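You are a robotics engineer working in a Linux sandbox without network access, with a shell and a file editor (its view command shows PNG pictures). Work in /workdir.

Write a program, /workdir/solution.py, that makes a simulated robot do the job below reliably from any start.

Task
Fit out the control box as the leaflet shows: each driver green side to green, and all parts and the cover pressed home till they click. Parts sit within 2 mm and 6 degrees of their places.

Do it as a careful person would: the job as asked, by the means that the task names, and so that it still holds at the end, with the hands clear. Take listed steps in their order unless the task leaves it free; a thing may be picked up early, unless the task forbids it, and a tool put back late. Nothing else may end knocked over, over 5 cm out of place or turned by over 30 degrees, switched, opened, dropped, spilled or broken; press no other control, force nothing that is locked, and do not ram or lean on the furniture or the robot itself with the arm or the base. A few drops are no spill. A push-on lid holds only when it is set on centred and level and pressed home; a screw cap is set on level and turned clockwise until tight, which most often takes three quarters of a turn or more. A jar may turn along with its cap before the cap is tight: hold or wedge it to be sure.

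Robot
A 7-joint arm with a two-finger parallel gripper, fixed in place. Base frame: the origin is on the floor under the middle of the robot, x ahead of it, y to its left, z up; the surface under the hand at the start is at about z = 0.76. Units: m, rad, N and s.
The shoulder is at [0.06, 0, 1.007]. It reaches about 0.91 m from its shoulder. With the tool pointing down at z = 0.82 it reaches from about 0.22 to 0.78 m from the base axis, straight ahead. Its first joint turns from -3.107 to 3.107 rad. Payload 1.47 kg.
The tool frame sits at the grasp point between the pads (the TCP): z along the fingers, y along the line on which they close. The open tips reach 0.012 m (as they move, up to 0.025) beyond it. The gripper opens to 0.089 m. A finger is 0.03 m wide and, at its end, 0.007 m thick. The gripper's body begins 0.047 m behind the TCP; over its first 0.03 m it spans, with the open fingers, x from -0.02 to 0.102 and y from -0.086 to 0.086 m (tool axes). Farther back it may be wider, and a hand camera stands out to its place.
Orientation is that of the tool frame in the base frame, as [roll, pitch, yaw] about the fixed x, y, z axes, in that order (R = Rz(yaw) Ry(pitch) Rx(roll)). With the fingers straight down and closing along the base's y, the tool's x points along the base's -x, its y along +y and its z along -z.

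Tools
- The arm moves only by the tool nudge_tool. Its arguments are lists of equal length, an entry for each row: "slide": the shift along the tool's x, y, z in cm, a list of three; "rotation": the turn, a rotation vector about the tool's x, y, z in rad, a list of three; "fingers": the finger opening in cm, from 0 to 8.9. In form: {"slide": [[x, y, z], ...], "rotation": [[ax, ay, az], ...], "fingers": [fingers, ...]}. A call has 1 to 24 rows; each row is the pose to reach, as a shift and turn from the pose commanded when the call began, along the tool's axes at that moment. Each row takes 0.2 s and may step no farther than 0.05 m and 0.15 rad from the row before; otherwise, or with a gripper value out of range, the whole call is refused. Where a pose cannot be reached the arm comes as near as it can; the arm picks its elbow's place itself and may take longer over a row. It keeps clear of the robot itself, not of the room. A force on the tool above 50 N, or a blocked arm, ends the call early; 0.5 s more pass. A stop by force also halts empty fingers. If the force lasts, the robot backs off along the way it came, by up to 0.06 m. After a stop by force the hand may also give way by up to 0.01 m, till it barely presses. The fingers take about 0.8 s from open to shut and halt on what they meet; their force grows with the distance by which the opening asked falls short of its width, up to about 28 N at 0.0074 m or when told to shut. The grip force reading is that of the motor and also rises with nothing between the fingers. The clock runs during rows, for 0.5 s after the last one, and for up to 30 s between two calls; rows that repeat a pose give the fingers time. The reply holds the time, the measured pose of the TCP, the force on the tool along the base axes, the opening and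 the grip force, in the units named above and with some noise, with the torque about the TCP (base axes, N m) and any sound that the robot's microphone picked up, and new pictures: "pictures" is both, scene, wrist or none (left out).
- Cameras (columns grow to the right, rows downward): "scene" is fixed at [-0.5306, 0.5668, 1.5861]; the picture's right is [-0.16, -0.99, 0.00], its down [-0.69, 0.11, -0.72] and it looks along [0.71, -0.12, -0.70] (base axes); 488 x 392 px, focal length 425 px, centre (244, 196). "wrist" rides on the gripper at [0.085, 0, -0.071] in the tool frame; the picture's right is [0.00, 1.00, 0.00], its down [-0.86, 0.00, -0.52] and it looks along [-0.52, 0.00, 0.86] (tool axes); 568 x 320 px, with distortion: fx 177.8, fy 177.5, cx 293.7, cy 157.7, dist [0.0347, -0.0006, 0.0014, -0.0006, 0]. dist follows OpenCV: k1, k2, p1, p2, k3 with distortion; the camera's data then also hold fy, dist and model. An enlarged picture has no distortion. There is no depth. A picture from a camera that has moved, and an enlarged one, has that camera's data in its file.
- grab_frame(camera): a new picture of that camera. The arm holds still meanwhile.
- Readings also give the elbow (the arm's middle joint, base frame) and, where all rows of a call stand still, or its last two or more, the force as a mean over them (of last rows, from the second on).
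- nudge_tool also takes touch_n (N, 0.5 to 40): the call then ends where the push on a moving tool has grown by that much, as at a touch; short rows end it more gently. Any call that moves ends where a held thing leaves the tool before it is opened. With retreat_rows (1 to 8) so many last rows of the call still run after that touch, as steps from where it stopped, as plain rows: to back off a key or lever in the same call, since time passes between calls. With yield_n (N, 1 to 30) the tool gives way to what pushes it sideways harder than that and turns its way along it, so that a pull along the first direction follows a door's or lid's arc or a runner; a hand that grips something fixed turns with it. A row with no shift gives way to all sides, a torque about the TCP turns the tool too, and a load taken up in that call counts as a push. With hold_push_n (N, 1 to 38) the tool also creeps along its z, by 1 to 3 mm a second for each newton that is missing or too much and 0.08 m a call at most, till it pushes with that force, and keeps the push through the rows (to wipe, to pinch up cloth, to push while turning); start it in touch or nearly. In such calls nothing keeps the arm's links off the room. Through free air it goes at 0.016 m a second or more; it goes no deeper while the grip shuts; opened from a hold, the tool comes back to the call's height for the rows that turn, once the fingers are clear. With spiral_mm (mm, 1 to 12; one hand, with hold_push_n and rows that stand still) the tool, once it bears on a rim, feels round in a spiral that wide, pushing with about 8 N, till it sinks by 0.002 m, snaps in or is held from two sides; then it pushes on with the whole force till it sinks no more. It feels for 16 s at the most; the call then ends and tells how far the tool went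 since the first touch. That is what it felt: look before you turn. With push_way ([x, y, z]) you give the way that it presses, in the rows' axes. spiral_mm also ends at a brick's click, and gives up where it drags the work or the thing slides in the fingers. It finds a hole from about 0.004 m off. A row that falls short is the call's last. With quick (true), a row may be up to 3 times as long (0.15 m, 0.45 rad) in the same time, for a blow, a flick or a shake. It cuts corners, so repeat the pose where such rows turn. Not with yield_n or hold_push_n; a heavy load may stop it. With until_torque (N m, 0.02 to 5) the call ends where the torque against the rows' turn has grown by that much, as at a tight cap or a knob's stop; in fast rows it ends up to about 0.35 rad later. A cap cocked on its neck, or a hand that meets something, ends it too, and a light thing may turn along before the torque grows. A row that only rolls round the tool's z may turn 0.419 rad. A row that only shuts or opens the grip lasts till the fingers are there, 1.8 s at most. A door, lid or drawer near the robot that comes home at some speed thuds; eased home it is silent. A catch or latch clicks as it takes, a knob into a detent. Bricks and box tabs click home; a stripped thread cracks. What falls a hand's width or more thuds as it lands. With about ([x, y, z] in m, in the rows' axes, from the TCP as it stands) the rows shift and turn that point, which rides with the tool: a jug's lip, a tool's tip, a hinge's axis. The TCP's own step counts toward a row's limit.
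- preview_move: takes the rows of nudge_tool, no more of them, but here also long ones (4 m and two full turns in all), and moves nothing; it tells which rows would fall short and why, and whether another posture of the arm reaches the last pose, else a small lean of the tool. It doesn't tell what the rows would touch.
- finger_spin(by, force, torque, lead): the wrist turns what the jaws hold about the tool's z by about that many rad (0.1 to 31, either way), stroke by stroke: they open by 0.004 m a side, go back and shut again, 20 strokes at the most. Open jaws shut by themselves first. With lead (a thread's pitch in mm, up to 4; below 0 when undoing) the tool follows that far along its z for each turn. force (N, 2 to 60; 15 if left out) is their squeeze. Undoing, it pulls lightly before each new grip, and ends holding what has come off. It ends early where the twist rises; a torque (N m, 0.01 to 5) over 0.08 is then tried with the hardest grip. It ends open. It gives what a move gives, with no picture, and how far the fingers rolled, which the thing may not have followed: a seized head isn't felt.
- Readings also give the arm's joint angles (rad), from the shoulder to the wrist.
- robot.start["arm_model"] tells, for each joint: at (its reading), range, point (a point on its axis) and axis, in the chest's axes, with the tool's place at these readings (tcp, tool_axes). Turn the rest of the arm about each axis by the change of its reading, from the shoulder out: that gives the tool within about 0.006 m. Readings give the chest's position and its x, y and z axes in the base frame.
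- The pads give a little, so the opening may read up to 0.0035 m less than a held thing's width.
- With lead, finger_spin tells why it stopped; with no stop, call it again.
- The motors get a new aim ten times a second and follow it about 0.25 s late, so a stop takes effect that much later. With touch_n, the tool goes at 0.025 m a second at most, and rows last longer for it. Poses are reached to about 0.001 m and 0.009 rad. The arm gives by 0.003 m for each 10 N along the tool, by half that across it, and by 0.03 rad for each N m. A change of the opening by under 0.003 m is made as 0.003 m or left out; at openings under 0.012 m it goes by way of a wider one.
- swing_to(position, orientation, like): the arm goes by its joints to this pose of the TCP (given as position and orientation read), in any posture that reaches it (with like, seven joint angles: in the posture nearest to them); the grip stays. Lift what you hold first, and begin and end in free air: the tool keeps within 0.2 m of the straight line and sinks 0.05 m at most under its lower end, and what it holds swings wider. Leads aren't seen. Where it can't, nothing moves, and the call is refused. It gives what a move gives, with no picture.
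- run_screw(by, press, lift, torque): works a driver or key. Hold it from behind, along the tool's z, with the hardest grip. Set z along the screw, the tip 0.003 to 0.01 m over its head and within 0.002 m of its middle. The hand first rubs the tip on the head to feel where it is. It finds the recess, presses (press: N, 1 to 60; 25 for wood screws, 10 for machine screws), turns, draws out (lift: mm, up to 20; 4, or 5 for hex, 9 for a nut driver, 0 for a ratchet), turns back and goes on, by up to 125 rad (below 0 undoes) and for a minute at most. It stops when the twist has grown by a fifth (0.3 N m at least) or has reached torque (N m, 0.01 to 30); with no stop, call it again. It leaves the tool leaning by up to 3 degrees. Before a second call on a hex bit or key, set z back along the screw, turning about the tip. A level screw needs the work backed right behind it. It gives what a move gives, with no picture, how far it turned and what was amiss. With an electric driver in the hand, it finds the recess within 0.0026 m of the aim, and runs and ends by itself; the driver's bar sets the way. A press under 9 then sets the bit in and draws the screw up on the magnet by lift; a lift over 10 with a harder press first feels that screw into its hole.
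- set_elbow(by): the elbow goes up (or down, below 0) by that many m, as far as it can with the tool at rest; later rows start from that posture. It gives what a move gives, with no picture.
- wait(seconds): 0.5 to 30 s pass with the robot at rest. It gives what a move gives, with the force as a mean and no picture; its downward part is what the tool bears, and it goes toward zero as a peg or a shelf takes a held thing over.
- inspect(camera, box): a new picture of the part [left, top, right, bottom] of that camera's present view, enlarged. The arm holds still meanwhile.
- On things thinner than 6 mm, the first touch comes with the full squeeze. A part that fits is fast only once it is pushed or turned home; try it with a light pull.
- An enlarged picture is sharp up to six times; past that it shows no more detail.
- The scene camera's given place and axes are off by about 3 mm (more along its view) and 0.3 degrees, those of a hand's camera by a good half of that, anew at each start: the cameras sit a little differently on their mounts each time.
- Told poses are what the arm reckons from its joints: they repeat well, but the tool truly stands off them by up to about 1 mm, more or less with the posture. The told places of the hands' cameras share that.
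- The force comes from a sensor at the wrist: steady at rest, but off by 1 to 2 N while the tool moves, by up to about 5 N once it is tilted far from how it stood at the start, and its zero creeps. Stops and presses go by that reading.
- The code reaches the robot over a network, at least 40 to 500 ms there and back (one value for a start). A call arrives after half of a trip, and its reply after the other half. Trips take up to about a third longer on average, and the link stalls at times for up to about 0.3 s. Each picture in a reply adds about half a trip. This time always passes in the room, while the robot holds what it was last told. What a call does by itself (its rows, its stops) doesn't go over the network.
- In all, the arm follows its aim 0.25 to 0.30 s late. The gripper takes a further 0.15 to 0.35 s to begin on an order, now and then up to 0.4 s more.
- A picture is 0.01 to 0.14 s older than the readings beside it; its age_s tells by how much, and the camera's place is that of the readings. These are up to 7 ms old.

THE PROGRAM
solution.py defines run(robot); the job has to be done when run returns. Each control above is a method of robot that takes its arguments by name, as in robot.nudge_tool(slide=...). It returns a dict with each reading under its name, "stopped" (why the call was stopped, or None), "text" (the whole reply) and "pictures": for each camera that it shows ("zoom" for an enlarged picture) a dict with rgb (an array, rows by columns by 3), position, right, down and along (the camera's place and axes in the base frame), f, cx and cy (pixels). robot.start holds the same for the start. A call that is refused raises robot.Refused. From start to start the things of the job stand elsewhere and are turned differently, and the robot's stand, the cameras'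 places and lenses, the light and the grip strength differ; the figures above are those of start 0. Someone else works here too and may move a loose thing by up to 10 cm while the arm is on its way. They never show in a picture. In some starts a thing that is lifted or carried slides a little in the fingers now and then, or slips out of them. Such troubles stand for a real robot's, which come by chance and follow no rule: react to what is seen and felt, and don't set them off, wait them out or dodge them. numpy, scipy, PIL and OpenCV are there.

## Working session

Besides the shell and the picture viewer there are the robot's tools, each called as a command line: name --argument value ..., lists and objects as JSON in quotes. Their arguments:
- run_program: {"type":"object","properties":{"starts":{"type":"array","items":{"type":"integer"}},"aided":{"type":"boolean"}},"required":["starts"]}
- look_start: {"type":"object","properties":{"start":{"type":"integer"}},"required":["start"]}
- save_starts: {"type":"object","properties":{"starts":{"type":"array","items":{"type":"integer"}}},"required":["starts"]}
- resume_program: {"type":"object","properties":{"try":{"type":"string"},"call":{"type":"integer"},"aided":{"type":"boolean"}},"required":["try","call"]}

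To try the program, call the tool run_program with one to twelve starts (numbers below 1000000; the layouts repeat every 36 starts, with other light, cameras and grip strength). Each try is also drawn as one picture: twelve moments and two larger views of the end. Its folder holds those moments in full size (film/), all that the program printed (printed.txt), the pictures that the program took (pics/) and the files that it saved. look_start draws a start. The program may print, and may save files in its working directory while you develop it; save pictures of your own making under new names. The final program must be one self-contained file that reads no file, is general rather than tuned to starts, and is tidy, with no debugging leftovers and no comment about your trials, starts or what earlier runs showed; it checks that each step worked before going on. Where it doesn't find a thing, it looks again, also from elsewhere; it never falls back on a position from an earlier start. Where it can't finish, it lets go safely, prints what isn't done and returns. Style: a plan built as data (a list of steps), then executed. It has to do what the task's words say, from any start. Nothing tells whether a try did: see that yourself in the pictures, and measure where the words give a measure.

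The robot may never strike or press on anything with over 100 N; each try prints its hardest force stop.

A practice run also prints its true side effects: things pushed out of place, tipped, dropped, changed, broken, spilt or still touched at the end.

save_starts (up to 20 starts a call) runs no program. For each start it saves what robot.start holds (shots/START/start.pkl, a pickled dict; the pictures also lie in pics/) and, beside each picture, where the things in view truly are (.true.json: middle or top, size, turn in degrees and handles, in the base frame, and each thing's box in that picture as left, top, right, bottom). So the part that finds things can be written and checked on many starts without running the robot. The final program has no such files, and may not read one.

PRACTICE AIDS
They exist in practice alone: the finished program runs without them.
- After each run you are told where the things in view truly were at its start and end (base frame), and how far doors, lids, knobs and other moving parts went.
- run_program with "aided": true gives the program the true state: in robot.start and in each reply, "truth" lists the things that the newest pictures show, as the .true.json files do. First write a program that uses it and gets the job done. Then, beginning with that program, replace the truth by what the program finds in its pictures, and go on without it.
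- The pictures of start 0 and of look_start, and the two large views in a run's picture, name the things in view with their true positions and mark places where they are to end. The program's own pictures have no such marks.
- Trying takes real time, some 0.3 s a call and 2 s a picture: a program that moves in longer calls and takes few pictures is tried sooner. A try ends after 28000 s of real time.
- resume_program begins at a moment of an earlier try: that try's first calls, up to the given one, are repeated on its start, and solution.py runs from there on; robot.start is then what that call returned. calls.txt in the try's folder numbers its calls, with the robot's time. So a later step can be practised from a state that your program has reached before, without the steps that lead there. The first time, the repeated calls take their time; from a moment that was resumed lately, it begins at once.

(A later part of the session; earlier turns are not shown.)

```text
e arm is stretched; short by 0.097 m and 0.0 rad; another posture of the arm reaches the last pose)', 'truth': [{'name': 'control box', 'centre': [0.611, 0.025, 0.774], 'size': [0.14, 0.105, 0.027], 'yaw': 75.0, 'tilt': 0, 'foot_top_z': [0.76, 0.787]}, {'name': 'motor driver', 'centre': [0.477, 0.246, 0.767], 'size': [0.015, 0.02, 0.023], 'yaw': -27.0, 'tilt': 102, 'foot_top_z': [0.757, 0.777]}, {'name': 'motor driver', 'centre': [0.659, 0.267, 0.767], 'size': [0.015, 0.02, 0.023], 'yaw': -96.0, 'tilt': 102, 'foot_top_z': [0.757, 0.777]}, {'name': 'motor driver', 'centre': [0.69, 0.193, 0.767], 'size': [0.015, 0.02, 0.023], 'yaw': -14.0, 'tilt': 102, 'foot_top_z': [0.757, 0.777]}, {'name': 'extruder driver', 'centre': [0.509, 0.32, 0.767], 'size': [0.015, 0.02, 0.023], 'yaw': 17.0, 'tilt': 102, 'foot_top_z':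 [0.757, 0.777]}, {'name': 'ten-amp fuse', 'centre': [0.529, 0.136, 0.762], 'size': [0.005, 0.019, 0.018], 'yaw': -22.0, 'tilt': 87, 'foot_top_z': [0.759, 0.765]}, {'name': 'twenty-amp fuse', 'centre': [0.592, 0.213, 0.767], 'size': [0.005, 0.019, 0.018], 'yaw': 71.0, 'tilt': 87, 'foot_top_z': [0.764, 0.77]}, {'name': 'bed relay', 'centre': [0.477, 0.068, 0.768], 'size': [0.016, 0.022, 0.03], 'yaw': -152.0, 'tilt': 90, 'foot_top_z': [0.76, 0.775]}, {'name': 'fan cover', 'centre': [0.567, -0.178, 0.789], 'size': [0.14, 0.105, 0.059], 'yaw': 102.0, 'tilt': 0, 'foot_top_z': [0.76, 0.819]}, {'name': 'antistatic holder', 'centre': [0.592, 0.24, 0.766], 'size': [0.176, 0.1, 0.012], 'yaw': -90.0, 'tilt': 0, 'foot_top_z': [0.76, 0.772]}, {'name': 'driver board', 'centre': [0.755, 0.24, 0.764], 'size': [0.07, 0.05, 0.008], 'yaw': -82.0, 'tilt': 0, 'foot_top_z': [0.76, 0.768]}, {'name': 'lithium cell', 'centre': [0.748, 0.119, 0.769], 'size': [0.065, 0.019, 0.018], 'yaw': -85.0, 'tilt': 75, 'foot_top_z': [0.757, 0.78]}, {'name': 'solder reel', 'centre': [0.762, 0.34, 0.796], 'size': [0.07, 0.085, 0.072], 'yaw': -90.0, 'tilt': 0, 'foot_top_z': [0.76, 0.832]}, {'name': 'flux brush', 'centre': [0.715, 0.04, 0.769], 'size': [0.12, 0.011, 0.019], 'yaw': -90.0, 'tilt': 0, 'foot_top_z': [0.76, 0.779]}, {'name': 'test cradle clamp', 'centre': [0.8, 0.007, 0.847], 'handles': [[0.8, 0.028, 0.875]], 'moves': 'turns', 'axis': [-1.0, 0.0, 0.0], 'pivot': [0.8, -0.01, 0.796], 'now': 105.0, 'shut_open': [0.0, 105.0]}, {'name': 'lithium cell', 'centre': [0.811, 0.109, 0.769], 'size': [0.065, 0.019, 0.018], 'yaw': -85.0, 'tilt': 60, 'foot_top_z': [0.756, 0.782]}], 'pictures': {}}

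start 3: the program ran to its end; ended at 70 s after 72 calls; force stops 0; side effects: none; picture: runs/007_start3/film.png
truly, at the start (base frame, m): control box middle [0.672, 0.05, 0.774], turned 178.0 degrees; motor driver middle [0.557, 0.244, 0.767], turned -48.0 degrees; motor driver middle [0.691, 0.317, 0.771], turned 35.0 degrees; motor driver middle [0.736, 0.246, 0.767], turned -122.0 degrees; extruder driver middle [0.771, -0.071, 0.767], turned 107.0 degrees; ten-amp fuse middle [0.688, 0.28, 0.767], turned 48.0 degrees; twenty-amp fuse middle [0.52, -0.004, 0.762], turned 128.0 degrees; bed relay middle [0.558, 0.099, 0.768], turned -37.0 degrees; fan cover middle [0.613, -0.121, 0.789], turned -163.0 degrees; antistatic holder middle [0.643, 0.236, 0.766], turned -86.0 degrees; flux brush middle [0.765, 0.04, 0.769], turned -90.0 degrees; lithium cell middle [0.798, 0.119, 0.769], turned -85.0 degrees; test cradle clamp middle [0.85, 0.007, 0.847], turned to 105.0 degrees (shut 0.0, open 105.0); driver board middle [0.805, 0.24, 0.764], turned -82.0 degrees
truly, at the end (base frame, m): control box middle [0.672, 0.05, 0.774], turned 178.0 degrees; motor driver middle [0.557, 0.244, 0.767], turned -48.0 degrees; motor driver middle [0.691, 0.317, 0.771], turned 35.0 degrees; motor driver middle [0.736, 0.246, 0.767], turned -122.0 degrees; extruder driver middle [0.771, -0.071, 0.767], turned 107.0 degrees; ten-amp fuse middle [0.688, 0.28, 0.767], turned 48.0 degrees; twenty-amp fuse middle [0.52, -0.004, 0.762], turned 128.0 degrees; bed relay middle [0.558, 0.099, 0.768], turned -37.0 degrees; fan cover middle [0.613, -0.121, 0.789], turned -163.0 degrees; sensor board middle [0.785, -0.21, 0.764], turned -85.0 degrees; tweezers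 middle [0.77, -0.335, 0.763], turned -2.0 degrees; flux brush middle [0.765, 0.04, 0.769], turned -90.0 degrees; blinker board middle [0.85, -0.23, 0.764], turned -102.0 degrees; test cradle clamp middle [0.85, 0.007, 0.847], turned to 105.0 degrees (shut 0.0, open 105.0); test cradle middle [0.855, -0.06, 0.776], turned -90.0 degrees; spliced lead middle [0.81, -0.4, 0.764], turned -80.0 degrees
truly, parts that move: test cradle clamp turns from 0 (shut) to 105 (open) degrees: 105 at the start, 105 to 105 on the way, 105 at the end; bench power supply power switch turns from -12 (shut) to 12 (open) degrees: -12 at the start, -12 to -12 on the way, -12 at the end; soldering station heat dial turns from 0 (shut) to 180 (open) degrees: 0 at the start, 0 to 0 on the way, 0 at the end; soldering station power switch turns from -12 (shut) to 12 (open) degrees: -12 at the start, -12 to -12 on the way, -12 at the end
tretched; short by 0.167 m and 0.0 rad; another posture of the arm reaches the last pose)', 'truth': [{'name': 'control box', 'centre': [0.672, 0.05, 0.774], 'size': [0.14, 0.105, 0.027], 'yaw': 178.0, 'tilt': 0, 'foot_top_z': [0.76, 0.787]}, {'name': 'motor driver', 'centre': [0.557, 0.244, 0.767], 'size': [0.015, 0.02, 0.023], 'yaw': -48.0, 'tilt': 102, 'foot_top_z': [0.757, 0.777]}, {'name': 'motor driver', 'centre': [0.691, 0.317, 0.771], 'size': [0.015, 0.02, 0.023], 'yaw': 35.0, 'tilt': 84, 'foot_top_z': [0.759, 0.782]}, {'name': 'motor driver', 'centre': [0.736, 0.246, 0.767], 'size': [0.015, 0.02, 0.023], 'yaw': -122.0, 'tilt': 102, 'foot_top_z': [0.757, 0.777]}, {'name': 'extruder driver', 'centre': [0.771, -0.071, 0.767], 'size': [0.015, 0.02, 0.023], 'yaw': 107.0, 'tilt': 102, 'foot_top_z': [0.757, 0.777]}, {'name': 'ten-amp fuse', 'centre': [0.688, 0.28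, 0.767], 'size': [0.005, 0.019, 0.018], 'yaw': 48.0, 'tilt': 87, 'foot_top_z': [0.764, 0.77]}, {'name': 'twenty-amp fuse', 'centre': [0.52, -0.004, 0.762], 'size': [0.005, 0.019, 0.018], 'yaw': 128.0, 'tilt': 87, 'foot_top_z': [0.759, 0.765]}, {'name': 'bed relay', 'centre': [0.558, 0.099, 0.768], 'size': [0.016, 0.022, 0.03], 'yaw': -37.0, 'tilt': 90, 'foot_top_z': [0.76, 0.775]}, {'name': 'fan cover', 'centre': [0.613, -0.121, 0.789], 'size': [0.14, 0.105, 0.059], 'yaw': -163.0, 'tilt': 0, 'foot_top_z': [0.76, 0.819]}, {'name': 'antistatic holder', 'centre': [0.643, 0.236, 0.766], 'size': [0.176, 0.1, 0.012], 'yaw': -86.0, 'tilt': 0, 'foot_top_z': [0.76, 0.772]}, {'name': 'driver board', 'centre': [0.805, 0.24, 0.764], 'size': [0.07, 0.05, 0.008], 'yaw': -82.0, 'tilt': 0, 'foot_top_z': [0.76, 0.768]}, {'name': 'solder reel', 'centre': [0.812, 0.34, 0.796], 'size': [0.07, 0.085, 0.072], 'yaw': -90.0, 'tilt': 0, 'foot_top_z': [0.76, 0.832]}, {'name': 'lithium cell', 'centre': [0.798, 0.119, 0.769], 'size': [0.065, 0.019, 0.018], 'yaw': -85.0, 'tilt': 75, 'foot_top_z': [0.757, 0.78]}, {'name': 'control box leaflet', 'centre': [0.644, 0.566, 0.893], 'size': [0.42, 0.193, 0.265], 'yaw': -86.0, 'tilt': 0, 'foot_top_z': [0.76, 1.025]}, {'name': 'flux brush', 'centre': [0.765, 0.04, 0.769], 'size': [0.12, 0.011, 0.019], 'yaw': -90.0, 'tilt': 0, 'foot_top_z': [0.76, 0.779]}, {'name': 'test cradle clamp', 'centre': [0.85, 0.007, 0.847], 'handles': [[0.85, 0.028, 0.875]], 'moves': 'turns', 'axis': [-1.0, 0.0, 0.0], 'pivot': [0.85, -0.01, 0.796], 'now': 105.0, 'shut_open': [0.0, 105.0]}], 'pictures': {}}

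start 4: the program ran to its end; ended at 61 s after 71 calls; force stops 0; side effects: none; picture: runs/007_start4/film.png
truly, at the start (base frame, m): control box middle [0.708, -0.085, 0.774], turned 0.0 degrees; motor driver middle [0.683, 0.192, 0.772], turned 137.0 degrees; motor driver middle [0.647, 0.087, 0.771], turned -61.0 degrees; motor driver middle [0.781, 0.151, 0.767], turned -114.0 degrees; extruder driver middle [0.63, -0.005, 0.767], turned -100.0 degrees; ten-amp fuse middle [0.588, -0.15, 0.762], turned -169.0 degrees; twenty-amp fuse middle [0.587, 0.177, 0.762], turned 51.0 degrees; bed relay middle [0.715, 0.011, 0.768], turned 13.0 degrees; fan cover middle [0.713, -0.294, 0.789], turned 99.0 degrees
truly, at the end (base frame, m): control box middle [0.708, -0.085, 0.774], turned 0.0 degrees; motor driver middle [0.683, 0.192, 0.772], turned 137.0 degrees; motor driver middle [0.647, 0.087, 0.771], turned -61.0 degrees; motor driver middle [0.781, 0.151, 0.767], turned -114.0 degrees; extruder driver middle [0.63, -0.005, 0.767], turned -100.0 degrees; ten-amp fuse middle [0.588, -0.15, 0.762], turned -169.0 degrees; twenty-amp fuse middle [0.587, 0.177, 0.762], turned 51.0 degrees; bed relay middle [0.715, 0.011, 0.768], turned 13.0 degrees; fan cover middle [0.713, -0.294, 0.789], turned 99.0 degrees; tweezers middle [0.82, -0.385, 0.763], turned -2.0 degrees; sensor board middle [0.835, -0.26, 0.764], turned -85.0 degrees; spliced lead middle [0.86, -0.45, 0.764], turned -80.0 degrees; blinker board middle [0.9, -0.28, 0.764], turned -102.0 degrees; test cradle middle [0.905, -0.11, 0.776], turned -90.0 degrees; wire reel middle [0.97, -0.38, 0.774], turned -90.0 degrees; flux brush middle [0.815, -0.01, 0.769], turned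 -90.0 degrees
truly, parts that move: test cradle clamp turns from 0 (shut) to 105 (open) degrees: 105 at the start, 105 to 105 on the way, 105 at the end
is stretched; short by 0.164 m and 0.0 rad; another posture of the arm reaches the last pose)', 'truth': [{'name': 'control box', 'centre': [0.708, -0.085, 0.774], 'size': [0.14, 0.105, 0.027], 'yaw': 0.0, 'tilt': 0, 'foot_top_z': [0.76, 0.787]}, {'name': 'motor driver', 'centre': [0.683, 0.192, 0.772], 'size': [0.015, 0.02, 0.023], 'yaw': 137.0, 'tilt': 102, 'foot_top_z': [0.762, 0.782]}, {'name': 'motor driver', 'centre': [0.647, 0.087, 0.771], 'size': [0.015, 0.02, 0.023], 'yaw': -61.0, 'tilt': 99, 'foot_top_z': [0.758, 0.784]}, {'name': 'motor driver', 'centre': [0.781, 0.151, 0.767], 'size': [0.015, 0.02, 0.023], 'yaw': -114.0, 'tilt': 102, 'foot_top_z': [0.757, 0.777]}, {'name': 'extruder driver', 'centre': [0.63, -0.005, 0.767], 'size': [0.015, 0.02, 0.023], 'yaw': -100.0, 'tilt': 102, 'foot_top_z': [0.757, 0.777]}, {'name': 'ten-amp fuse', 'centre': [0.588, -0.15, 0.762], 'size': [0.005, 0.019, 0.018], 'yaw': -169.0, 'tilt': 87, 'foot_top_z': [0.759, 0.765]}, {'name': 'twenty-amp fuse', 'centre': [0.587, 0.177, 0.762], 'size': [0.005, 0.019, 0.018], 'yaw': 51.0, 'tilt': 87, 'foot_top_z': [0.759, 0.765]}, {'name': 'bed relay', 'centre': [0.715, 0.011, 0.768], 'size': [0.016, 0.022, 0.03], 'yaw': 13.0, 'tilt': 90, 'foot_top_z': [0.76, 0.775]}, {'name': 'fan cover', 'centre': [0.713, -0.294, 0.789], 'size': [0.14, 0.105, 0.059], 'yaw': 99.0, 'tilt': 0, 'foot_top_z': [0.76, 0.819]}, {'name': 'antistatic holder', 'centre': [0.684, 0.18, 0.766], 'size': [0.176, 0.1, 0.012], 'yaw': -89.0, 'tilt': 0, 'foot_top_z': [0.76, 0.772]}, {'name': 'flux brush', 'centre': [0.815, -0.01, 0.769], 'size': [0.12, 0.011, 0.019], 'yaw':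 -90.0, 'tilt': 0, 'foot_top_z': [0.76, 0.779]}, {'name': 'lithium cell', 'centre': [0.848, 0.069, 0.769], 'size': [0.065, 0.019, 0.018], 'yaw': -85.0, 'tilt': 75, 'foot_top_z': [0.757, 0.78]}, {'name': 'test cradle clamp', 'centre': [0.9, -0.043, 0.847], 'handles': [[0.9, -0.022, 0.875]], 'moves': 'turns', 'axis': [-1.0, 0.0, 0.0], 'pivot': [0.9, -0.06, 0.796], 'now': 105.0, 'shut_open': [0.0, 105.0]}, {'name': 'driver board', 'centre': [0.855, 0.19, 0.764], 'size': [0.07, 0.05, 0.008], 'yaw': -82.0, 'tilt': 0, 'foot_top_z': [0.76, 0.768]}, {'name': 'solder reel', 'centre': [0.862, 0.29, 0.796], 'size': [0.07, 0.085, 0.072], 'yaw': -90.0, 'tilt': 0, 'foot_top_z': [0.76, 0.832]}, {'name': 'lithium cell', 'centre': [0.911, 0.059, 0.769], 'size': [0.065, 0.019, 0.018], 'yaw': -85.0, 'tilt': 60, 'foot_top_z': [0.756, 0.782]}], 'pictures': {}}

start 5: the program crashed; ended at 50 s after 59 calls; force stops 0; side effects: none; picture: runs/007_start5/film.png
truly, at the start (base frame, m): control box middle [0.621, 0.073, 0.774], turned -158.0 degrees; motor driver middle [0.571, 0.243, 0.767], turned 13.0 degrees; motor driver middle [0.637, 0.226, 0.772], turned -37.0 degrees; motor driver middle [0.542, 0.294, 0.767], turned -113.0 degrees; extruder driver middle [0.764, 0.275, 0.767], turned -10.0 degrees; ten-amp fuse middle [0.713, 0.272, 0.762], turned 140.0 degrees; twenty-amp fuse middle [0.537, 0.214, 0.762], turned 23.0 degrees; bed relay middle [0.723, 0.196, 0.768], turned -47.0 degrees; fan cover middle [0.59, -0.112, 0.789], turned -79.0 degrees; antistatic holder middle [0.642, 0.29, 0.766], turned -90.0 degrees
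truly, at the end (base frame, m): control box middle [0.621, 0.073, 0.774], turned -158.0 degrees; motor driver middle [0.637, 0.226, 0.772], turned -37.0 degrees; extruder driver middle [0.764, 0.275, 0.767], turned -10.0 degrees; ten-amp fuse middle [0.713, 0.272, 0.762], turned 140.0 degrees; twenty-amp fuse middle [0.537, 0.214, 0.762], turned 23.0 degrees; bed relay middle [0.723, 0.196, 0.768], turned -47.0 degrees; fan cover middle [0.59, -0.112, 0.789], turned -79.0 degrees; antistatic holder middle [0.642, 0.29, 0.766], turned -90.0 degrees; flux brush middle [0.765, 0.09, 0.769], turned -90.0 degrees; lithium cell middle [0.798, 0.169, 0.769], turned -85.0 degrees; test cradle clamp middle [0.85, 0.057, 0.847], turned to 105.0 degrees (shut 0.0, open 105.0); driver board middle [0.806, 0.29, 0.764], turned -82.0 degrees
truly, parts that move: test cradle clamp turns from 0 (shut) to 105 (open) degrees: 105 at the start, 105 to 105 on the way, 105 at the end; soldering station power switch turns from -12 (shut) to 12 (open) degrees: -12 at the start, -12 to -12 on the way, -12 at the end
, 'yaw': -47.0, 'tilt': 90, 'foot_top_z': [0.76, 0.775]}, {'name': 'fan cover', 'centre': [0.59, -0.112, 0.789], 'size': [0.14, 0.105, 0.059], 'yaw': -79.0, 'tilt': 0, 'foot_top_z': [0.76, 0.819]}, {'name': 'antistatic holder', 'centre': [0.642, 0.29, 0.766], 'size': [0.176, 0.1, 0.012], 'yaw': -90.0, 'tilt': 0, 'foot_top_z': [0.76, 0.772]}, {'name': 'driver board', 'centre': [0.806, 0.29, 0.764], 'size': [0.07, 0.05, 0.008], 'yaw': -82.0, 'tilt': 0, 'foot_top_z': [0.76, 0.768]}, {'name': 'lithium cell', 'centre': [0.798, 0.169, 0.769], 'size': [0.065, 0.019, 0.018], 'yaw': -85.0, 'tilt': 75, 'foot_top_z': [0.757, 0.78]}, {'name': 'solder reel', 'centre': [0.812, 0.39, 0.796],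 'size': [0.07, 0.085, 0.072], 'yaw': -90.0, 'tilt': 0, 'foot_top_z': [0.76, 0.832]}, {'name': 'flux brush', 'centre': [0.765, 0.09, 0.769], 'size': [0.12, 0.011, 0.019], 'yaw': -90.0, 'tilt': 0, 'foot_top_z': [0.76, 0.779]}, {'name': 'test cradle clamp', 'centre': [0.85, 0.057, 0.847], 'handles': [[0.85, 0.078, 0.875]], 'moves': 'turns', 'axis': [-1.0, 0.0, 0.0], 'pivot': [0.85, 0.04, 0.796], 'now': 105.0, 'shut_open': [0.0, 105.0]}, {'name': 'soldering station power switch', 'centre': [0.86, 0.446, 0.819], 'handles': [[0.856, 0.446, 0.819]], 'moves': 'turns', 'axis': [0.0, 1.0, 0.0], 'pivot': [0.863, 0.446, 0.82], 'now': -12.0, 'shut_open': [-12.0, 12.0]}], 'pictures': {}}
Traceback (most recent call last):
  File "solution.py", line 356, in run
    go(above(p,h-10,yaw,0.5 if far else 0.2,-70*level(b)-60*level(n+np.pi/2)),800); c=wide('closewide',thing=t); zoom(c,p,170 if big else 60,'close',thing=t)
                                                                                                                 ~~~~^^^^^^^^^^^^^^^^^^^^^^^^^^^^^^^^^^^^^^^^
  File "solution.py", line 330, in zoom
    return note(robot.inspect(camera='wrist',box=[int(max(0,u-h)),int(max(0,v-h)),int(min(568,u+h)),int(min(320,v+h))]),tag,**k)
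                ~~~~~~~~~~~~~^^^^^^^^^^^^^^^^^^^^^^^^^^^^^^^^^^^^^^^^^^^^^^^^^^^^^^^^^^^^^^^^^^^^^^^^^^^^^^^^^^^^^^^^^^
Refused: -6 is not a number from 0 to 320

start 6: the program crashed; ended at 32 s after 35 calls; force stops 0; side effects: none; picture: runs/007_start6/film.png
truly, at the start (base frame, m): control box middle [0.512, 0.115, 0.774], turned -16.0 degrees; motor driver middle [0.528, 0.36, 0.772], turned 165.0 degrees; motor driver middle [0.456, 0.243, 0.767], turned -71.0 degrees; motor driver middle [0.643, 0.179, 0.767], turned -8.0 degrees; extruder driver middle [0.431, 0.319, 0.767], turned 112.0 degrees; ten-amp fuse middle [0.599, 0.029, 0.762], turned 56.0 degrees; twenty-amp fuse middle [0.514, 0.01, 0.762], turned -169.0 degrees; bed relay middle [0.638, 0.275, 0.768], turned -115.0 degrees; fan cover middle [0.492, -0.154, 0.789], turned 80.0 degrees; antistatic holder middle [0.542, 0.29, 0.766], turned -90.0 degrees; control box leaflet middle [0.53, 0.62, 0.893], turned -83.0 degrees; solder reel middle [0.712, 0.39, 0.796], turned -90.0 degrees
truly, at the end (base frame, m): control box middle [0.512, 0.115, 0.774], turned -16.0 degrees; motor driver middle [0.456, 0.243, 0.767], turned -71.0 degrees; motor driver middle [0.643, 0.179, 0.767], turned -8.0 degrees; ten-amp fuse middle [0.599, 0.029, 0.762], turned 56.0 degrees; twenty-amp fuse middle [0.514, 0.01, 0.762], turned -169.0 degrees; bed relay middle [0.638, 0.275, 0.768], turned -115.0 degrees; fan cover middle [0.492, -0.154, 0.789], turned 80.0 degrees; antistatic holder middle [0.542, 0.29, 0.766], turned -90.0 degrees; flux brush middle [0.665, 0.09, 0.769], turned -90.0 degrees; lithium cell middle [0.698, 0.169, 0.769], turned -85.0 degrees; driver board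 middle [0.705, 0.29, 0.764], turned -82.0 degrees; test cradle clamp middle [0.75, 0.057, 0.847], turned to 105.0 degrees (shut 0.0, open 105.0); lithium cell middle [0.761, 0.159, 0.769], turned -85.0 degrees; test cradle middle [0.755, -0.01, 0.776], turned -90.0 degrees
truly, parts that move: test cradle clamp turns from 0 (shut) to 105 (open) degrees: 105 at the start, 105 to 105 on the way, 105 at the end; soldering station heat dial turns from 0 (shut) to 180 (open) degrees: 0 at the start, 0 to 0 on the way, 0 at the end
lay', 'centre': [0.638, 0.275, 0.768], 'size': [0.016, 0.022, 0.03], 'yaw': -115.0, 'tilt': 90, 'foot_top_z': [0.76, 0.775]}, {'name': 'fan cover', 'centre': [0.492, -0.154, 0.789], 'size': [0.14, 0.105, 0.059], 'yaw': 80.0, 'tilt': 0, 'foot_top_z': [0.76, 0.819]}, {'name': 'antistatic holder', 'centre': [0.542, 0.29, 0.766], 'size': [0.176, 0.1, 0.012], 'yaw': -90.0, 'tilt': 0, 'foot_top_z': [0.76, 0.772]}, {'name': 'control box leaflet', 'centre': [0.53, 0.62, 0.893], 'size': [0.42, 0.193, 0.265], 'yaw': -83.0, 'tilt': 0, 'foot_top_z': [0.76, 1.025]}, {'name': 'driver board', 'centre': [0.705, 0.29, 0.764], 'size': [0.07, 0.05, 0.008], 'yaw': -82.0, 'tilt': 0, 'foot_top_z': [0.76, 0.768]}, {'name': 'solder reel', 'centre': [0.712, 0.39, 0.796], 'size': [0.07, 0.085, 0.072], 'yaw': -90.0, 'tilt': 0, 'foot_top_z': [0.76, 0.832]}, {'name': 'lithium cell', 'centre': [0.698, 0.169, 0.769], 'size': [0.065, 0.019, 0.018], 'yaw': -85.0, 'tilt': 75, 'foot_top_z': [0.757, 0.78]}, {'name': 'flux brush', 'centre': [0.665, 0.09, 0.769], 'size': [0.12, 0.011, 0.019], 'yaw': -90.0, 'tilt': 0, 'foot_top_z': [0.76, 0.779]}, {'name': 'soldering station heat dial', 'centre': [0.756, 0.484, 0.788], 'handles': [[0.752, 0.484, 0.788]], 'moves': 'turns', 'axis': [1.0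, 0.0, 0.0], 'pivot': [0.765, 0.484, 0.788], 'now': 0.0, 'shut_open': [0.0, 180.0]}], 'pictures': {}}
Traceback (most recent call last):
  File "solution.py", line 356, in run
    go(above(p,h-10,yaw,0.5 if far else 0.2,-70*level(b)-60*level(n+np.pi/2)),800); c=wide('closewide',thing=t); zoom(c,p,170 if big else 60,'close',thing=t)
                                                                                                                 ~~~~^^^^^^^^^^^^^^^^^^^^^^^^^^^^^^^^^^^^^^^^
  File "solution.py", line 330, in zoom
    return note(robot.inspect(camera='wrist',box=[int(max(0,u-h)),int(max(0,v-h)),int(min(568,u+h)),int(min(320,v+h))]),tag,**k)
                ~~~~~~~~~~~~~^^^^^^^^^^^^^^^^^^^^^^^^^^^^^^^^^^^^^^^^^^^^^^^^^^^^^^^^^^^^^^^^^^^^^^^^^^^^^^^^^^^^^^^^^^
Refused: -19 is not a number from 0 to 320

start 8: the program ran to its end; ended at 75 s after 72 calls; force stops 0; side effects: none; picture: runs/007_start8/film.png
truly, at the start (base frame, m): control box middle [0.649, -0.056, 0.774], turned -172.0 degrees; motor driver middle [0.744, -0.152, 0.767], turned -148.0 degrees; motor driver middle [0.766, -0.065, 0.767], turned -105.0 degrees; motor driver middle [0.59, 0.113, 0.767], turned -168.0 degrees; extruder driver middle [0.765, -0.011, 0.767], turned -26.0 degrees; ten-amp fuse middle [0.604, -0.187, 0.762], turned -2.0 degrees; twenty-amp fuse middle [0.606, 0.051, 0.762], turned 41.0 degrees; bed relay middle [0.689, 0.088, 0.773], turned -152.0 degrees; fan cover middle [0.662, -0.301, 0.789], turned -80.0 degrees
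truly, at the end (base frame, m): control box middle [0.649, -0.056, 0.774], turned -172.0 degrees; motor driver middle [0.744, -0.152, 0.767], turned -148.0 degrees; motor driver middle [0.766, -0.065, 0.767], turned -105.0 degrees; motor driver middle [0.59, 0.113, 0.767], turned -168.0 degrees; extruder driver middle [0.765, -0.011, 0.767], turned -26.0 degrees; ten-amp fuse middle [0.604, -0.187, 0.762], turned -2.0 degrees; twenty-amp fuse middle [0.606, 0.051, 0.762], turned 41.0 degrees; bed relay middle [0.689, 0.088, 0.773], turned -152.0 degrees; fan cover middle [0.662, -0.301, 0.789], turned -80.0 degrees; sensor board middle [0.835, -0.31, 0.764], turned -85.0 degrees; tweezers middle [0.82, -0.435, 0.763], turned -2.0 degrees; blinker board middle [0.9, -0.33, 0.764], turned -102.0 degrees; spliced lead middle [0.86, -0.5, 0.764], turned -80.0 degrees; flux brush middle [0.815, -0.06, 0.769], turned -90.0 degrees; test cradle middle [0.905, -0.16, 0.776], turned -90.0 degrees; test cradle clamp middle [0.9, -0.093, 0.847], turned to 105.0 degrees (shut 0.0, open 105.0)
truly, parts that move: test cradle clamp turns from 0 (shut) to 105 (open) degrees: 105 at the start, 105 to 105 on the way, 105 at the end
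 short by 0.11 m and 0.0 rad; another posture of the arm reaches the last pose)', 'truth': [{'name': 'control box', 'centre': [0.649, -0.056, 0.774], 'size': [0.14, 0.105, 0.027], 'yaw': -172.0, 'tilt': 0, 'foot_top_z': [0.76, 0.787]}, {'name': 'motor driver', 'centre': [0.744, -0.152, 0.767], 'size': [0.015, 0.02, 0.023], 'yaw': -148.0, 'tilt': 102, 'foot_top_z': [0.757, 0.777]}, {'name': 'motor driver', 'centre': [0.766, -0.065, 0.767], 'size': [0.015, 0.02, 0.023], 'yaw': -105.0, 'tilt': 102, 'foot_top_z': [0.757, 0.777]}, {'name': 'motor driver', 'centre': [0.59, 0.113, 0.767], 'size': [0.015, 0.02, 0.023], 'yaw': -168.0, 'tilt': 102, 'foot_top_z': [0.757, 0.777]}, {'name': 'extruder driver', 'centre': [0.765, -0.011, 0.767], 'size': [0.015, 0.02, 0.023], 'yaw': -26.0, 'tilt': 102, 'foot_top_z': [0.757, 0.777]}, {'name': 'ten-amp fuse', 'centre': [0.604, -0.187, 0.762], 'size': [0.005, 0.019, 0.018], 'yaw': -2.0, 'tilt': 87, 'foot_top_z': [0.759, 0.765]}, {'name': 'twenty-amp fuse', 'centre': [0.606, 0.051, 0.762], 'size': [0.005, 0.019, 0.018], 'yaw': 41.0, 'tilt': 87, 'foot_top_z': [0.759, 0.765]}, {'name': 'bed relay', 'centre': [0.689, 0.088, 0.773], 'size': [0.016, 0.022, 0.03], 'yaw': -152.0, 'tilt': 90, 'foot_top_z': [0.765, 0.78]}, {'name': 'fan cover', 'centre': [0.662, -0.301, 0.789], 'size': [0.14, 0.105, 0.059], 'yaw': -80.0, 'tilt': 0, 'foot_top_z': [0.76, 0.819]}, {'name': 'antistatic holder', 'centre': [0.709, 0.165, 0.766], 'size': [0.176, 0.1, 0.012], 'yaw': -91.0, 'tilt': 0, 'foot_top_z': [0.76, 0.772]}, {'name': 'driver board', 'centre': [0.855, 0.14, 0.764], 'size': [0.07, 0.05, 0.008], 'yaw': -82.0, 'tilt': 0, 'foot_top_z': [0.76, 0.768]}, {'name': 'solder reel', 'centre': [0.862, 0.24, 0.796], 'size': [0.07, 0.085, 0.072], 'yaw': -90.0, 'tilt':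 0, 'foot_top_z': [0.76, 0.832]}, {'name': 'lithium cell', 'centre': [0.848, 0.019, 0.769], 'size': [0.065, 0.019, 0.018], 'yaw': -85.0, 'tilt': 75, 'foot_top_z': [0.757, 0.78]}, {'name': 'control box leaflet', 'centre': [0.681, 0.488, 0.893], 'size': [0.42, 0.193, 0.265], 'yaw': -85.0, 'tilt': 0, 'foot_top_z': [0.76, 1.025]}, {'name': 'flux brush', 'centre': [0.815, -0.06, 0.769], 'size': [0.12, 0.011, 0.019], 'yaw': -90.0, 'tilt': 0, 'foot_top_z': [0.76, 0.779]}, {'name': 'test cradle clamp', 'centre': [0.9, -0.093, 0.847], 'handles': [[0.9, -0.072, 0.875]], 'moves': 'turns', 'axis': [-1.0, 0.0, 0.0], 'pivot': [0.9, -0.11, 0.796], 'now': 105.0, 'shut_open': [0.0, 105.0]}], 'pictures': {}}

start 10: the program ran to its end; ended at 70 s after 72 calls; force stops 0; side effects: cb cover is still touched; picture: runs/007_start10/film.png
truly, at the start (base frame, m): control box middle [0.75, -0.023, 0.774], turned -101.0 degrees; motor driver middle [0.629, 0.015, 0.767], turned -77.0 degrees; motor driver middle [0.65, 0.242, 0.767], turned -141.0 degrees; motor driver middle [0.654, 0.104, 0.767], turned -26.0 degrees; extruder driver middle [0.735, 0.087, 0.772], turned 29.0 degrees; twenty-amp fuse middle [0.643, -0.098, 0.762], turned 135.0 degrees; bed relay middle [0.843, 0.103, 0.768], turned -149.0 degrees; fan cover middle [0.716, -0.225, 0.789], turned -107.0 degrees
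truly, at the end (base frame, m): control box middle [0.75, -0.023, 0.774], turned -101.0 degrees; motor driver middle [0.629, 0.015, 0.767], turned -77.0 degrees; motor driver middle [0.65, 0.242, 0.767], turned -141.0 degrees; motor driver middle [0.654, 0.104, 0.767], turned -26.0 degrees; extruder driver middle [0.735, 0.087, 0.772], turned 29.0 degrees; ten-amp fuse middle [0.874, -0.129, 0.762], turned -107.0 degrees; bed relay middle [0.843, 0.103, 0.768], turned -149.0 degrees; fan cover middle [0.713, -0.227, 0.789], turned -107.0 degrees; sensor board middle [0.885, -0.26, 0.764], turned -85.0 degrees; flux brush middle [0.865, -0.01, 0.769], turned -90.0 degrees; test cradle middle [0.955, -0.11, 0.776], turned -90.0 degrees; blinker board middle [0.95, -0.28, 0.764], turned -102.0 degrees; test cradle clamp middle [0.95, -0.043, 0.847], turned to 105.0 degrees (shut 0.0, open 105.0); tweezers middle [0.87, -0.385, 0.763], turned -2.0 degrees; red test lead middle [1.011, -0.171, 0.775]; black test lead middle [1.012, -0.049, 0.775]
truly, parts that move: test cradle clamp turns from 0 (shut) to 105 (open) degrees: 105 at the start, 105 to 105 on the way, 105 at the end; bench power supply volts dial turns from 0 (shut) to 270 (open) degrees: 0 at the start, 0 to 0 on the way, 0 at the end
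short by 0.219 m and 0.0 rad; another posture of the arm reaches the last pose)', 'truth': [{'name': 'control box', 'centre': [0.75, -0.023, 0.774], 'size': [0.14, 0.105, 0.027], 'yaw': -101.0, 'tilt': 0, 'foot_top_z': [0.76, 0.787]}, {'name': 'motor driver', 'centre': [0.629, 0.015, 0.767], 'size': [0.015, 0.02, 0.023], 'yaw': -77.0, 'tilt': 102, 'foot_top_z': [0.757, 0.777]}, {'name': 'motor driver', 'centre': [0.65, 0.242, 0.767], 'size': [0.015, 0.02, 0.023], 'yaw': -141.0, 'tilt': 102, 'foot_top_z': [0.757, 0.777]}, {'name': 'motor driver', 'centre': [0.654, 0.104, 0.767], 'size': [0.015, 0.02, 0.023], 'yaw': -26.0, 'tilt': 102, 'foot_top_z': [0.757, 0.777]}, {'name': 'extruder driver', 'centre': [0.735, 0.087, 0.772], 'size': [0.015, 0.02, 0.023], 'yaw': 29.0, 'tilt': 102, 'foot_top_z': [0.762, 0.782]}, {'name': 'ten-amp fuse', 'centre': [0.874, -0.129, 0.762], 'size': [0.005, 0.019, 0.018], 'yaw': -107.0, 'tilt': 87, 'foot_top_z': [0.759, 0.765]}, {'name': 'twenty-amp fuse', 'centre': [0.643, -0.098, 0.762], 'size': [0.005, 0.019, 0.018], 'yaw': 135.0, 'tilt': 87, 'foot_top_z': [0.759, 0.765]}, {'name': 'bed relay', 'centre': [0.843, 0.103, 0.768], 'size': [0.016, 0.022, 0.03], 'yaw': -149.0, 'tilt': 90, 'foot_top_z': [0.76, 0.775]}, {'name': 'fan cover', 'centre': [0.716, -0.225, 0.789], 'size': [0.14, 0.105, 0.059], 'yaw': -107.0, 'tilt': 0, 'foot_top_z': [0.76, 0.819]}, {'name': 'antistatic holder', 'centre': [0.755, 0.17, 0.766], 'size': [0.176, 0.1, 0.012], 'yaw': -91.0, 'tilt': 0, 'foot_top_z': [0.76, 0.772]}, {'name': 'driver board', 'centre': [0.905, 0.19, 0.764], 'size': [0.07, 0.05, 0.008], 'yaw': -82.0, 'tilt': 0, 'foot_top_z': [0.76, 0.768]}, {'name': 'lithium cell', 'centre': [0.898, 0.069, 0.769], 'size': [0.065, 0.019, 0.018], 'yaw': -85.0, 'tilt':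 75, 'foot_top_z': [0.757, 0.78]}, {'name': 'solder reel', 'centre': [0.912, 0.29, 0.796], 'size': [0.07, 0.085, 0.072], 'yaw': -90.0, 'tilt': 0, 'foot_top_z': [0.76, 0.832]}, {'name': 'flux brush', 'centre': [0.865, -0.01, 0.769], 'size': [0.12, 0.011, 0.019], 'yaw': -90.0, 'tilt': 0, 'foot_top_z': [0.76, 0.779]}, {'name': 'test cradle clamp', 'centre': [0.95, -0.043, 0.847], 'handles': [[0.95, -0.022, 0.875]], 'moves': 'turns', 'axis': [-1.0, 0.0, 0.0], 'pivot': [0.95, -0.06, 0.796], 'now': 105.0, 'shut_open': [0.0, 105.0]}, {'name': 'control box leaflet', 'centre': [0.741, 0.528, 0.893], 'size': [0.42, 0.193, 0.265], 'yaw': -85.0, 'tilt': 0, 'foot_top_z': [0.76, 1.025]}], 'pictures': {}}

start 12: the program ran to its end; ended at 70 s after 72 calls; force stops 0; side effects: none; picture: runs/007_start12/film.png
truly, at the start (base frame, m): control box middle [0.608, -0.053, 0.774], turned 90.0 degrees; motor driver middle [0.693, 0.135, 0.767], turned -170.0 degrees; motor driver middle [0.506, 0.132, 0.767], turned -3.0 degrees; motor driver middle [0.583, 0.111, 0.772], turned -32.0 degrees; extruder driver middle [0.642, 0.048, 0.77], turned -98.0 degrees; ten-amp fuse middle [0.7, -0.009, 0.762], turned -8.0 degrees; twenty-amp fuse middle [0.486, 0.033, 0.762], turned 99.0 degrees; bed relay middle [0.52, -0.113, 0.768], turned -67.0 degrees; fan cover middle [0.586, -0.29, 0.789], turned -41.0 degrees; antistatic holder middle [0.592, 0.14, 0.766], turned -90.0 degrees
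truly, at the end (base frame, m): control box middle [0.608, -0.053, 0.774], turned 90.0 degrees; motor driver middle [0.693, 0.135, 0.767], turned -170.0 degrees; motor driver middle [0.506, 0.132, 0.767], turned -3.0 degrees; motor driver middle [0.583, 0.111, 0.772], turned -32.0 degrees; extruder driver middle [0.642, 0.048, 0.77], turned -98.0 degrees; ten-amp fuse middle [0.7, -0.009, 0.762], turned -8.0 degrees; twenty-amp fuse middle [0.486, 0.033, 0.762], turned 99.0 degrees; bed relay middle [0.52, -0.113, 0.768], turned -67.0 degrees; fan cover middle [0.586, -0.29, 0.789], turned -41.0 degrees; sensor board middle [0.735, -0.31, 0.764], turned -85.0 degrees; tweezers middle [0.72, -0.435, 0.763], turned -2.0 degrees; flux brush middle [0.715, -0.06, 0.769], turned -90.0 degrees; blinker board middle [0.8, -0.33, 0.764], turned -102.0 degrees; test cradle middle [0.805, -0.16, 0.776], turned -90.0 degrees; test cradle clamp middle [0.8, -0.093, 0.847], turned to 105.0 degrees (shut 0.0, open 105.0); spliced lead middle [0.76, -0.5, 0.764], turned -80.0 degrees
truly, parts that move: test cradle clamp turns from 0 (shut) to 105 (open) degrees: 105 at the start, 105 to 105 on the way, 105 at the end; soldering station heat dial turns from 0 (shut) to 180 (open) degrees: 0 at the start, 0 to 0 on the way, 0 at the end
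rm is stretched; short by 0.071 m and 0.0 rad; another posture of the arm reaches the last pose)', 'truth': [{'name': 'control box', 'centre': [0.608, -0.053, 0.774], 'size': [0.14, 0.105, 0.027], 'yaw': 90.0, 'tilt': 0, 'foot_top_z': [0.76, 0.787]}, {'name': 'motor driver', 'centre': [0.693, 0.135, 0.767], 'size': [0.015, 0.02, 0.023], 'yaw': -170.0, 'tilt': 102, 'foot_top_z': [0.757, 0.777]}, {'name': 'motor driver', 'centre': [0.506, 0.132, 0.767], 'size': [0.015, 0.02, 0.023], 'yaw': -3.0, 'tilt': 102, 'foot_top_z': [0.757, 0.777]}, {'name': 'motor driver', 'centre': [0.583, 0.111, 0.772], 'size': [0.015, 0.02, 0.023], 'yaw': -32.0, 'tilt': 102, 'foot_top_z': [0.762, 0.782]}, {'name': 'extruder driver', 'centre': [0.642, 0.048, 0.77], 'size': [0.015, 0.02, 0.023], 'yaw': -98.0, 'tilt': 114, 'foot_top_z': [0.755, 0.785]}, {'name': 'ten-amp fuse', 'centre': [0.7, -0.009, 0.762], 'size': [0.005, 0.019, 0.018], 'yaw': -8.0, 'tilt': 87, 'foot_top_z': [0.759, 0.765]}, {'name': 'twenty-amp fuse', 'centre': [0.486, 0.033, 0.762], 'size': [0.005, 0.019, 0.018], 'yaw': 99.0, 'tilt': 87, 'foot_top_z': [0.759, 0.765]}, {'name': 'bed relay', 'centre': [0.52, -0.113, 0.768], 'size': [0.016, 0.022, 0.03], 'yaw': -67.0, 'tilt': 90, 'foot_top_z': [0.76, 0.775]}, {'name': 'fan cover', 'centre': [0.586, -0.29, 0.789], 'size': [0.14, 0.105, 0.059], 'yaw': -41.0, 'tilt': 0, 'foot_top_z': [0.76, 0.819]}, {'name': 'antistatic holder', 'centre': [0.592, 0.14, 0.766], 'size': [0.176, 0.1, 0.012], 'yaw': -90.0, 'tilt': 0, 'foot_top_z': [0.76, 0.772]}, {'name': 'driver board', 'centre': [0.755, 0.14, 0.764], 'size': [0.07, 0.05, 0.008], 'yaw': -82.0, 'tilt': 0, 'foot_top_z': [0.76, 0.768]}, {'name': 'solder reel', 'centre': [0.762, 0.24, 0.796], 'size': [0.07, 0.085, 0.072], 'yaw': -90.0, 'tilt':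 0, 'foot_top_z': [0.76, 0.832]}, {'name': 'lithium cell', 'centre': [0.748, 0.019, 0.769], 'size': [0.065, 0.019, 0.018], 'yaw': -85.0, 'tilt': 75, 'foot_top_z': [0.757, 0.78]}, {'name': 'flux brush', 'centre': [0.715, -0.06, 0.769], 'size': [0.12, 0.011, 0.019], 'yaw': -90.0, 'tilt': 0, 'foot_top_z': [0.76, 0.779]}, {'name': 'test cradle clamp', 'centre': [0.8, -0.093, 0.847], 'handles': [[0.8, -0.072, 0.875]], 'moves': 'turns', 'axis': [-1.0, 0.0, 0.0], 'pivot': [0.8, -0.11, 0.796], 'now': 105.0, 'shut_open': [0.0, 105.0]}, {'name': 'lithium cell', 'centre': [0.811, 0.009, 0.769], 'size': [0.065, 0.019, 0.018], 'yaw': -85.0, 'tilt': 60, 'foot_top_z': [0.756, 0.782]}], 'pictures': {}}

start 16: the program crashed; ended at 33 s after 29 calls; force stops 0; side effects: none; picture: runs/007_start16/film.png
truly, at the start (base frame, m): control box middle [0.556, 0.08, 0.774], turned -76.0 degrees; motor driver middle [0.587, 0.199, 0.771], turned -43.0 degrees; motor driver middle [0.44, -0.026, 0.767], turned -105.0 degrees; motor driver middle [0.638, 0.304, 0.767], turned 15.0 degrees; extruder driver middle [0.53, 0.369, 0.772], turned 115.0 degrees; ten-amp fuse middle [0.593, 0.235, 0.767], turned 0.0 degrees; twenty-amp fuse middle [0.46, 0.171, 0.762], turned -83.0 degrees; bed relay middle [0.447, 0.244, 0.768], turned -153.0 degrees; fan cover middle [0.557, -0.215, 0.789], turned 96.0 degrees; tweezers middle [0.67, -0.285, 0.763], turned -2.0 degrees; spliced lead middle [0.71, -0.35, 0.764], turned -80.0 degrees; sensor board middle [0.685, -0.16, 0.764], turned -85.0 degrees; heat gun trigger middle [0.785, -0.485, 0.868], slid to -0.0 (shut 0.0, open 0.008); heat gun middle [0.775, -0.485, 0.857], turned -90.0 degrees; blinker board middle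 [0.75, -0.18, 0.764], turned -102.0 degrees
truly, at the end (base frame, m): control box middle [0.556, 0.08, 0.774], turned -76.0 degrees; motor driver middle [0.587, 0.199, 0.771], turned -43.0 degrees; motor driver middle [0.44, -0.026, 0.767], turned -105.0 degrees; extruder driver middle [0.53, 0.369, 0.772], turned 115.0 degrees; ten-amp fuse middle [0.593, 0.235, 0.767], turned 0.0 degrees; twenty-amp fuse middle [0.46, 0.171, 0.762], turned -83.0 degrees; bed relay middle [0.447, 0.244, 0.768], turned -153.0 degrees; fan cover middle [0.557, -0.215, 0.789], turned 96.0 degrees; flux brush middle [0.665, 0.09, 0.769], turned -90.0 degrees; antistatic holder middle [0.542, 0.29, 0.766], turned -90.0 degrees; lithium cell middle [0.698, 0.169, 0.769], turned -85.0 degrees; test cradle clamp middle [0.75, 0.057, 0.847], turned to 105.0 degrees (shut 0.0, open 105.0); lithium cell middle [0.761, 0.159, 0.769], turned -85.0 degrees; test cradle middle [0.755, -0.01, 0.776], turned -90.0 degrees; driver board middle [0.705, 0.29, 0.764], turned -82.0 degrees; black banana plug middle [0.793, 0.01, 0.793], turned -90.0 degrees
truly, parts that move: heat gun trigger slides from 0 (shut) to 8 (open) mm: -0 at the start, -0 to -0 on the way, -0 at the end; test cradle clamp turns from 0 (shut) to 105 (open) degrees: 105 at the start, 105 to 105 on the way, 105 at the end
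name': 'bed relay', 'centre': [0.447, 0.244, 0.768], 'size': [0.016, 0.022, 0.03], 'yaw': -153.0, 'tilt': 90, 'foot_top_z': [0.76, 0.775]}, {'name': 'fan cover', 'centre': [0.557, -0.215, 0.789], 'size': [0.14, 0.105, 0.059], 'yaw': 96.0, 'tilt': 0, 'foot_top_z': [0.76, 0.819]}, {'name': 'antistatic holder', 'centre': [0.542, 0.29, 0.766], 'size': [0.176, 0.1, 0.012], 'yaw': -90.0, 'tilt': 0, 'foot_top_z': [0.76, 0.772]}, {'name': 'driver board', 'centre': [0.705, 0.29, 0.764], 'size': [0.07, 0.05, 0.008], 'yaw': -82.0, 'tilt': 0, 'foot_top_z': [0.76, 0.768]}, {'name': 'lithium cell', 'centre': [0.698, 0.169, 0.769], 'size': [0.065, 0.019, 0.018], 'yaw': -85.0, 'tilt': 75, 'foot_top_z': [0.757, 0.78]}, {'name': 'solder reel', 'centre': [0.712, 0.39, 0.796], 'size': [0.07, 0.085, 0.072], 'yaw': -90.0, 'tilt': 0, 'foot_top_z': [0.76, 0.832]}, {'name': 'flux brush', 'centre': [0.665, 0.09, 0.769], 'size': [0.12, 0.011, 0.019], 'yaw': -90.0, 'tilt': 0, 'foot_top_z': [0.76, 0.779]}, {'name': 'test cradle clamp', 'centre': [0.75, 0.057, 0.847], 'handles': [[0.75, 0.078, 0.875]], 'moves': 'turns', 'axis': [-1.0, 0.0, 0.0], 'pivot': [0.75, 0.04, 0.796], 'now': 105.0, 'shut_open': [0.0, 105.0]}, {'name': 'lithium cell', 'centre': [0.761, 0.159, 0.769], 'size': [0.065, 0.019, 0.018], 'yaw': -85.0, 'tilt': 60, 'foot_top_z': [0.756, 0.782]}], 'pictures': {}}
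Traceback (most recent call last):
  File "solution.py", line 356, in run
    go(above(p,h-10,yaw,0.5 if far else 0.2,-70*level(b)-60*level(n+np.pi/2)),800); c=wide('closewide',thing=t); zoom(c,p,170 if big else 60,'close',thing=t)
                                                                                                                 ~~~~^^^^^^^^^^^^^^^^^^^^^^^^^^^^^^^^^^^^^^^^
  File "solution.py", line 330, in zoom
    return note(robot.inspect(camera='wrist',box=[int(max(0,u-h)),int(max(0,v-h)),int(min(568,u+h)),int(min(320,v+h))]),tag,**k)
                ~~~~~~~~~~~~~^^^^^^^^^^^^^^^^^^^^^^^^^^^^^^^^^^^^^^^^^^^^^^^^^^^^^^^^^^^^^^^^^^^^^^^^^^^^^^^^^^^^^^^^^^
Refused: -2 is not a number from 0 to 320

start 18: the program ran to its end; ended at 84 s after 72 calls; force stops 0; side effects: none; picture: runs/007_start18/film.png
truly, at the start (base frame, m): control box middle [0.581, 0.031, 0.774], turned -85.0 degrees; motor driver middle [0.655, 0.271, 0.768], turned 120.0 degrees; motor driver middle [0.45, 0.251, 0.767], turned 10.0 degrees; motor driver middle [0.529, 0.336, 0.768], turned 69.0 degrees; extruder driver middle [0.443, 0.326, 0.767], turned 78.0 degrees; ten-amp fuse middle [0.499, 0.023, 0.762], turned -58.0 degrees; twenty-amp fuse middle [0.424, 0.008, 0.762], turned -180.0 degrees; bed relay middle [0.629, 0.216, 0.768], turned 59.0 degrees; fan cover middle [0.535, -0.232, 0.789], turned 109.0 degrees; flux brush middle [0.665, 0.04, 0.769], turned -90.0 degrees; test cradle clamp middle [0.75, 0.007, 0.847], turned to 105.0 degrees (shut 0.0, open 105.0); antistatic holder middle [0.542, 0.24, 0.766], turned -90.0 degrees; lithium cell middle [0.698, 0.119, 0.769], turned -85.0 degrees; test cradle middle [0.755, -0.06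, 0.776], turned -90.0 degrees; lithium cell middle [0.761, 0.109, 0.769], turned -85.0 degrees; black banana plug middle [0.793, -0.04, 0.793], turned -90.0 degrees
truly, at the end (base frame, m): control box middle [0.581, 0.031, 0.774], turned -85.0 degrees; motor driver middle [0.655, 0.271, 0.768], turned 120.0 degrees; motor driver middle [0.45, 0.251, 0.767], turned 10.0 degrees; motor driver middle [0.529, 0.336, 0.768], turned 69.0 degrees; extruder driver middle [0.443, 0.326, 0.767], turned 78.0 degrees; ten-amp fuse middle [0.499, 0.023, 0.762], turned -58.0 degrees; twenty-amp fuse middle [0.424, 0.008, 0.762], turned -180.0 degrees; bed relay middle [0.629, 0.216, 0.768], turned 59.0 degrees; fan cover middle [0.535, -0.232, 0.789], turned 109.0 degrees; sensor board middle [0.685, -0.21, 0.764], turned -85.0 degrees; tweezers middle [0.67, -0.335, 0.763], turned -2.0 degrees; blinker board middle [0.75, -0.23, 0.764], turned -102.0 degrees; spliced lead middle [0.71, -0.4, 0.764], turned -80.0 degrees; flux brush middle [0.665, 0.04, 0.769], turned -90.0 degrees; test cradle middle [0.755, -0.06, 0.776], turned -90.0 degrees; test cradle clamp middle [0.75, 0.007, 0.847], turned to 105.0 degrees (shut 0.0, open 105.0)
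truly, parts that move: test cradle clamp turns from 0 (shut) to 105 (open) degrees: 105 at the start, 105 to 105 on the way, 105 at the end; soldering station power switch turns from -12 (shut) to 12 (open) degrees: -12 at the start, -12 to -12 on the way, -12 at the end; soldering station heat dial turns from 0 (shut) to 180 (open) degrees: 0 at the start, 0 to 0 on the way, 0 at the end
the last pose)', 'truth': [{'name': 'control box', 'centre': [0.581, 0.031, 0.774], 'size': [0.14, 0.105, 0.027], 'yaw': -85.0, 'tilt': 0, 'foot_top_z': [0.76, 0.787]}, {'name': 'motor driver', 'centre': [0.655, 0.271, 0.768], 'size': [0.015, 0.02, 0.023], 'yaw': 120.0, 'tilt': 119, 'foot_top_z': [0.754, 0.782]}, {'name': 'motor driver', 'centre': [0.45, 0.251, 0.767], 'size': [0.015, 0.02, 0.023], 'yaw': 10.0, 'tilt': 102, 'foot_top_z': [0.757, 0.777]}, {'name': 'motor driver', 'centre': [0.529, 0.336, 0.768], 'size': [0.015, 0.02, 0.023], 'yaw': 69.0, 'tilt': 80, 'foot_top_z': [0.759, 0.778]}, {'name': 'extruder driver', 'centre': [0.443, 0.326, 0.767], 'size': [0.015, 0.02, 0.023], 'yaw': 78.0, 'tilt': 102, 'foot_top_z': [0.757, 0.777]}, {'name': 'ten-amp fuse', 'centre': [0.499, 0.023, 0.762], 'size': [0.005, 0.019, 0.018], 'yaw': -58.0, 'tilt': 87, 'foot_top_z': [0.759, 0.765]}, {'name': 'twenty-amp fuse', 'centre': [0.424, 0.008, 0.762], 'size': [0.005, 0.019, 0.018], 'yaw': -180.0, 'tilt': 87, 'foot_top_z': [0.759, 0.765]}, {'name': 'bed relay', 'centre': [0.629, 0.216, 0.768], 'size': [0.016, 0.022, 0.03], 'yaw': 59.0, 'tilt': 90, 'foot_top_z': [0.76, 0.775]}, {'name': 'fan cover', 'centre': [0.535, -0.232, 0.789], 'size': [0.14, 0.105, 0.059], 'yaw': 109.0, 'tilt': 0, 'foot_top_z': [0.76, 0.819]}, {'name': 'antistatic holder', 'centre': [0.542, 0.24, 0.766], 'size': [0.176, 0.1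, 0.012], 'yaw': -90.0, 'tilt': 0, 'foot_top_z': [0.76, 0.772]}, {'name': 'driver board', 'centre': [0.705, 0.24, 0.764], 'size': [0.07, 0.05, 0.008], 'yaw': -82.0, 'tilt': 0, 'foot_top_z': [0.76, 0.768]}, {'name': 'solder reel', 'centre': [0.712, 0.34, 0.796], 'size': [0.07, 0.085, 0.072], 'yaw': -90.0, 'tilt': 0, 'foot_top_z': [0.76, 0.832]}, {'name': 'lithium cell', 'centre': [0.698, 0.119, 0.769], 'size': [0.065, 0.019, 0.018], 'yaw': -85.0, 'tilt': 75, 'foot_top_z': [0.757, 0.78]}, {'name': 'flux brush', 'centre': [0.665, 0.04, 0.769], 'size': [0.12, 0.011, 0.019], 'yaw': -90.0, 'tilt': 0, 'foot_top_z': [0.76, 0.779]}, {'name': 'soldering station power switch', 'centre': [0.76, 0.396, 0.819], 'handles': [[0.756, 0.396, 0.819]], 'moves': 'turns', 'axis': [0.0, 1.0, 0.0], 'pivot': [0.763, 0.396, 0.82], 'now': -12.0, 'shut_open': [-12.0, 12.0]}, {'name': 'test cradle clamp', 'centre': [0.75, 0.007, 0.847], 'handles': [[0.75, 0.028, 0.875]], 'moves': 'turns', 'axis': [-1.0, 0.0, 0.0], 'pivot': [0.75, -0.01, 0.796], 'now': 105.0, 'shut_open': [0.0, 105.0]}], 'pictures': {}}
```

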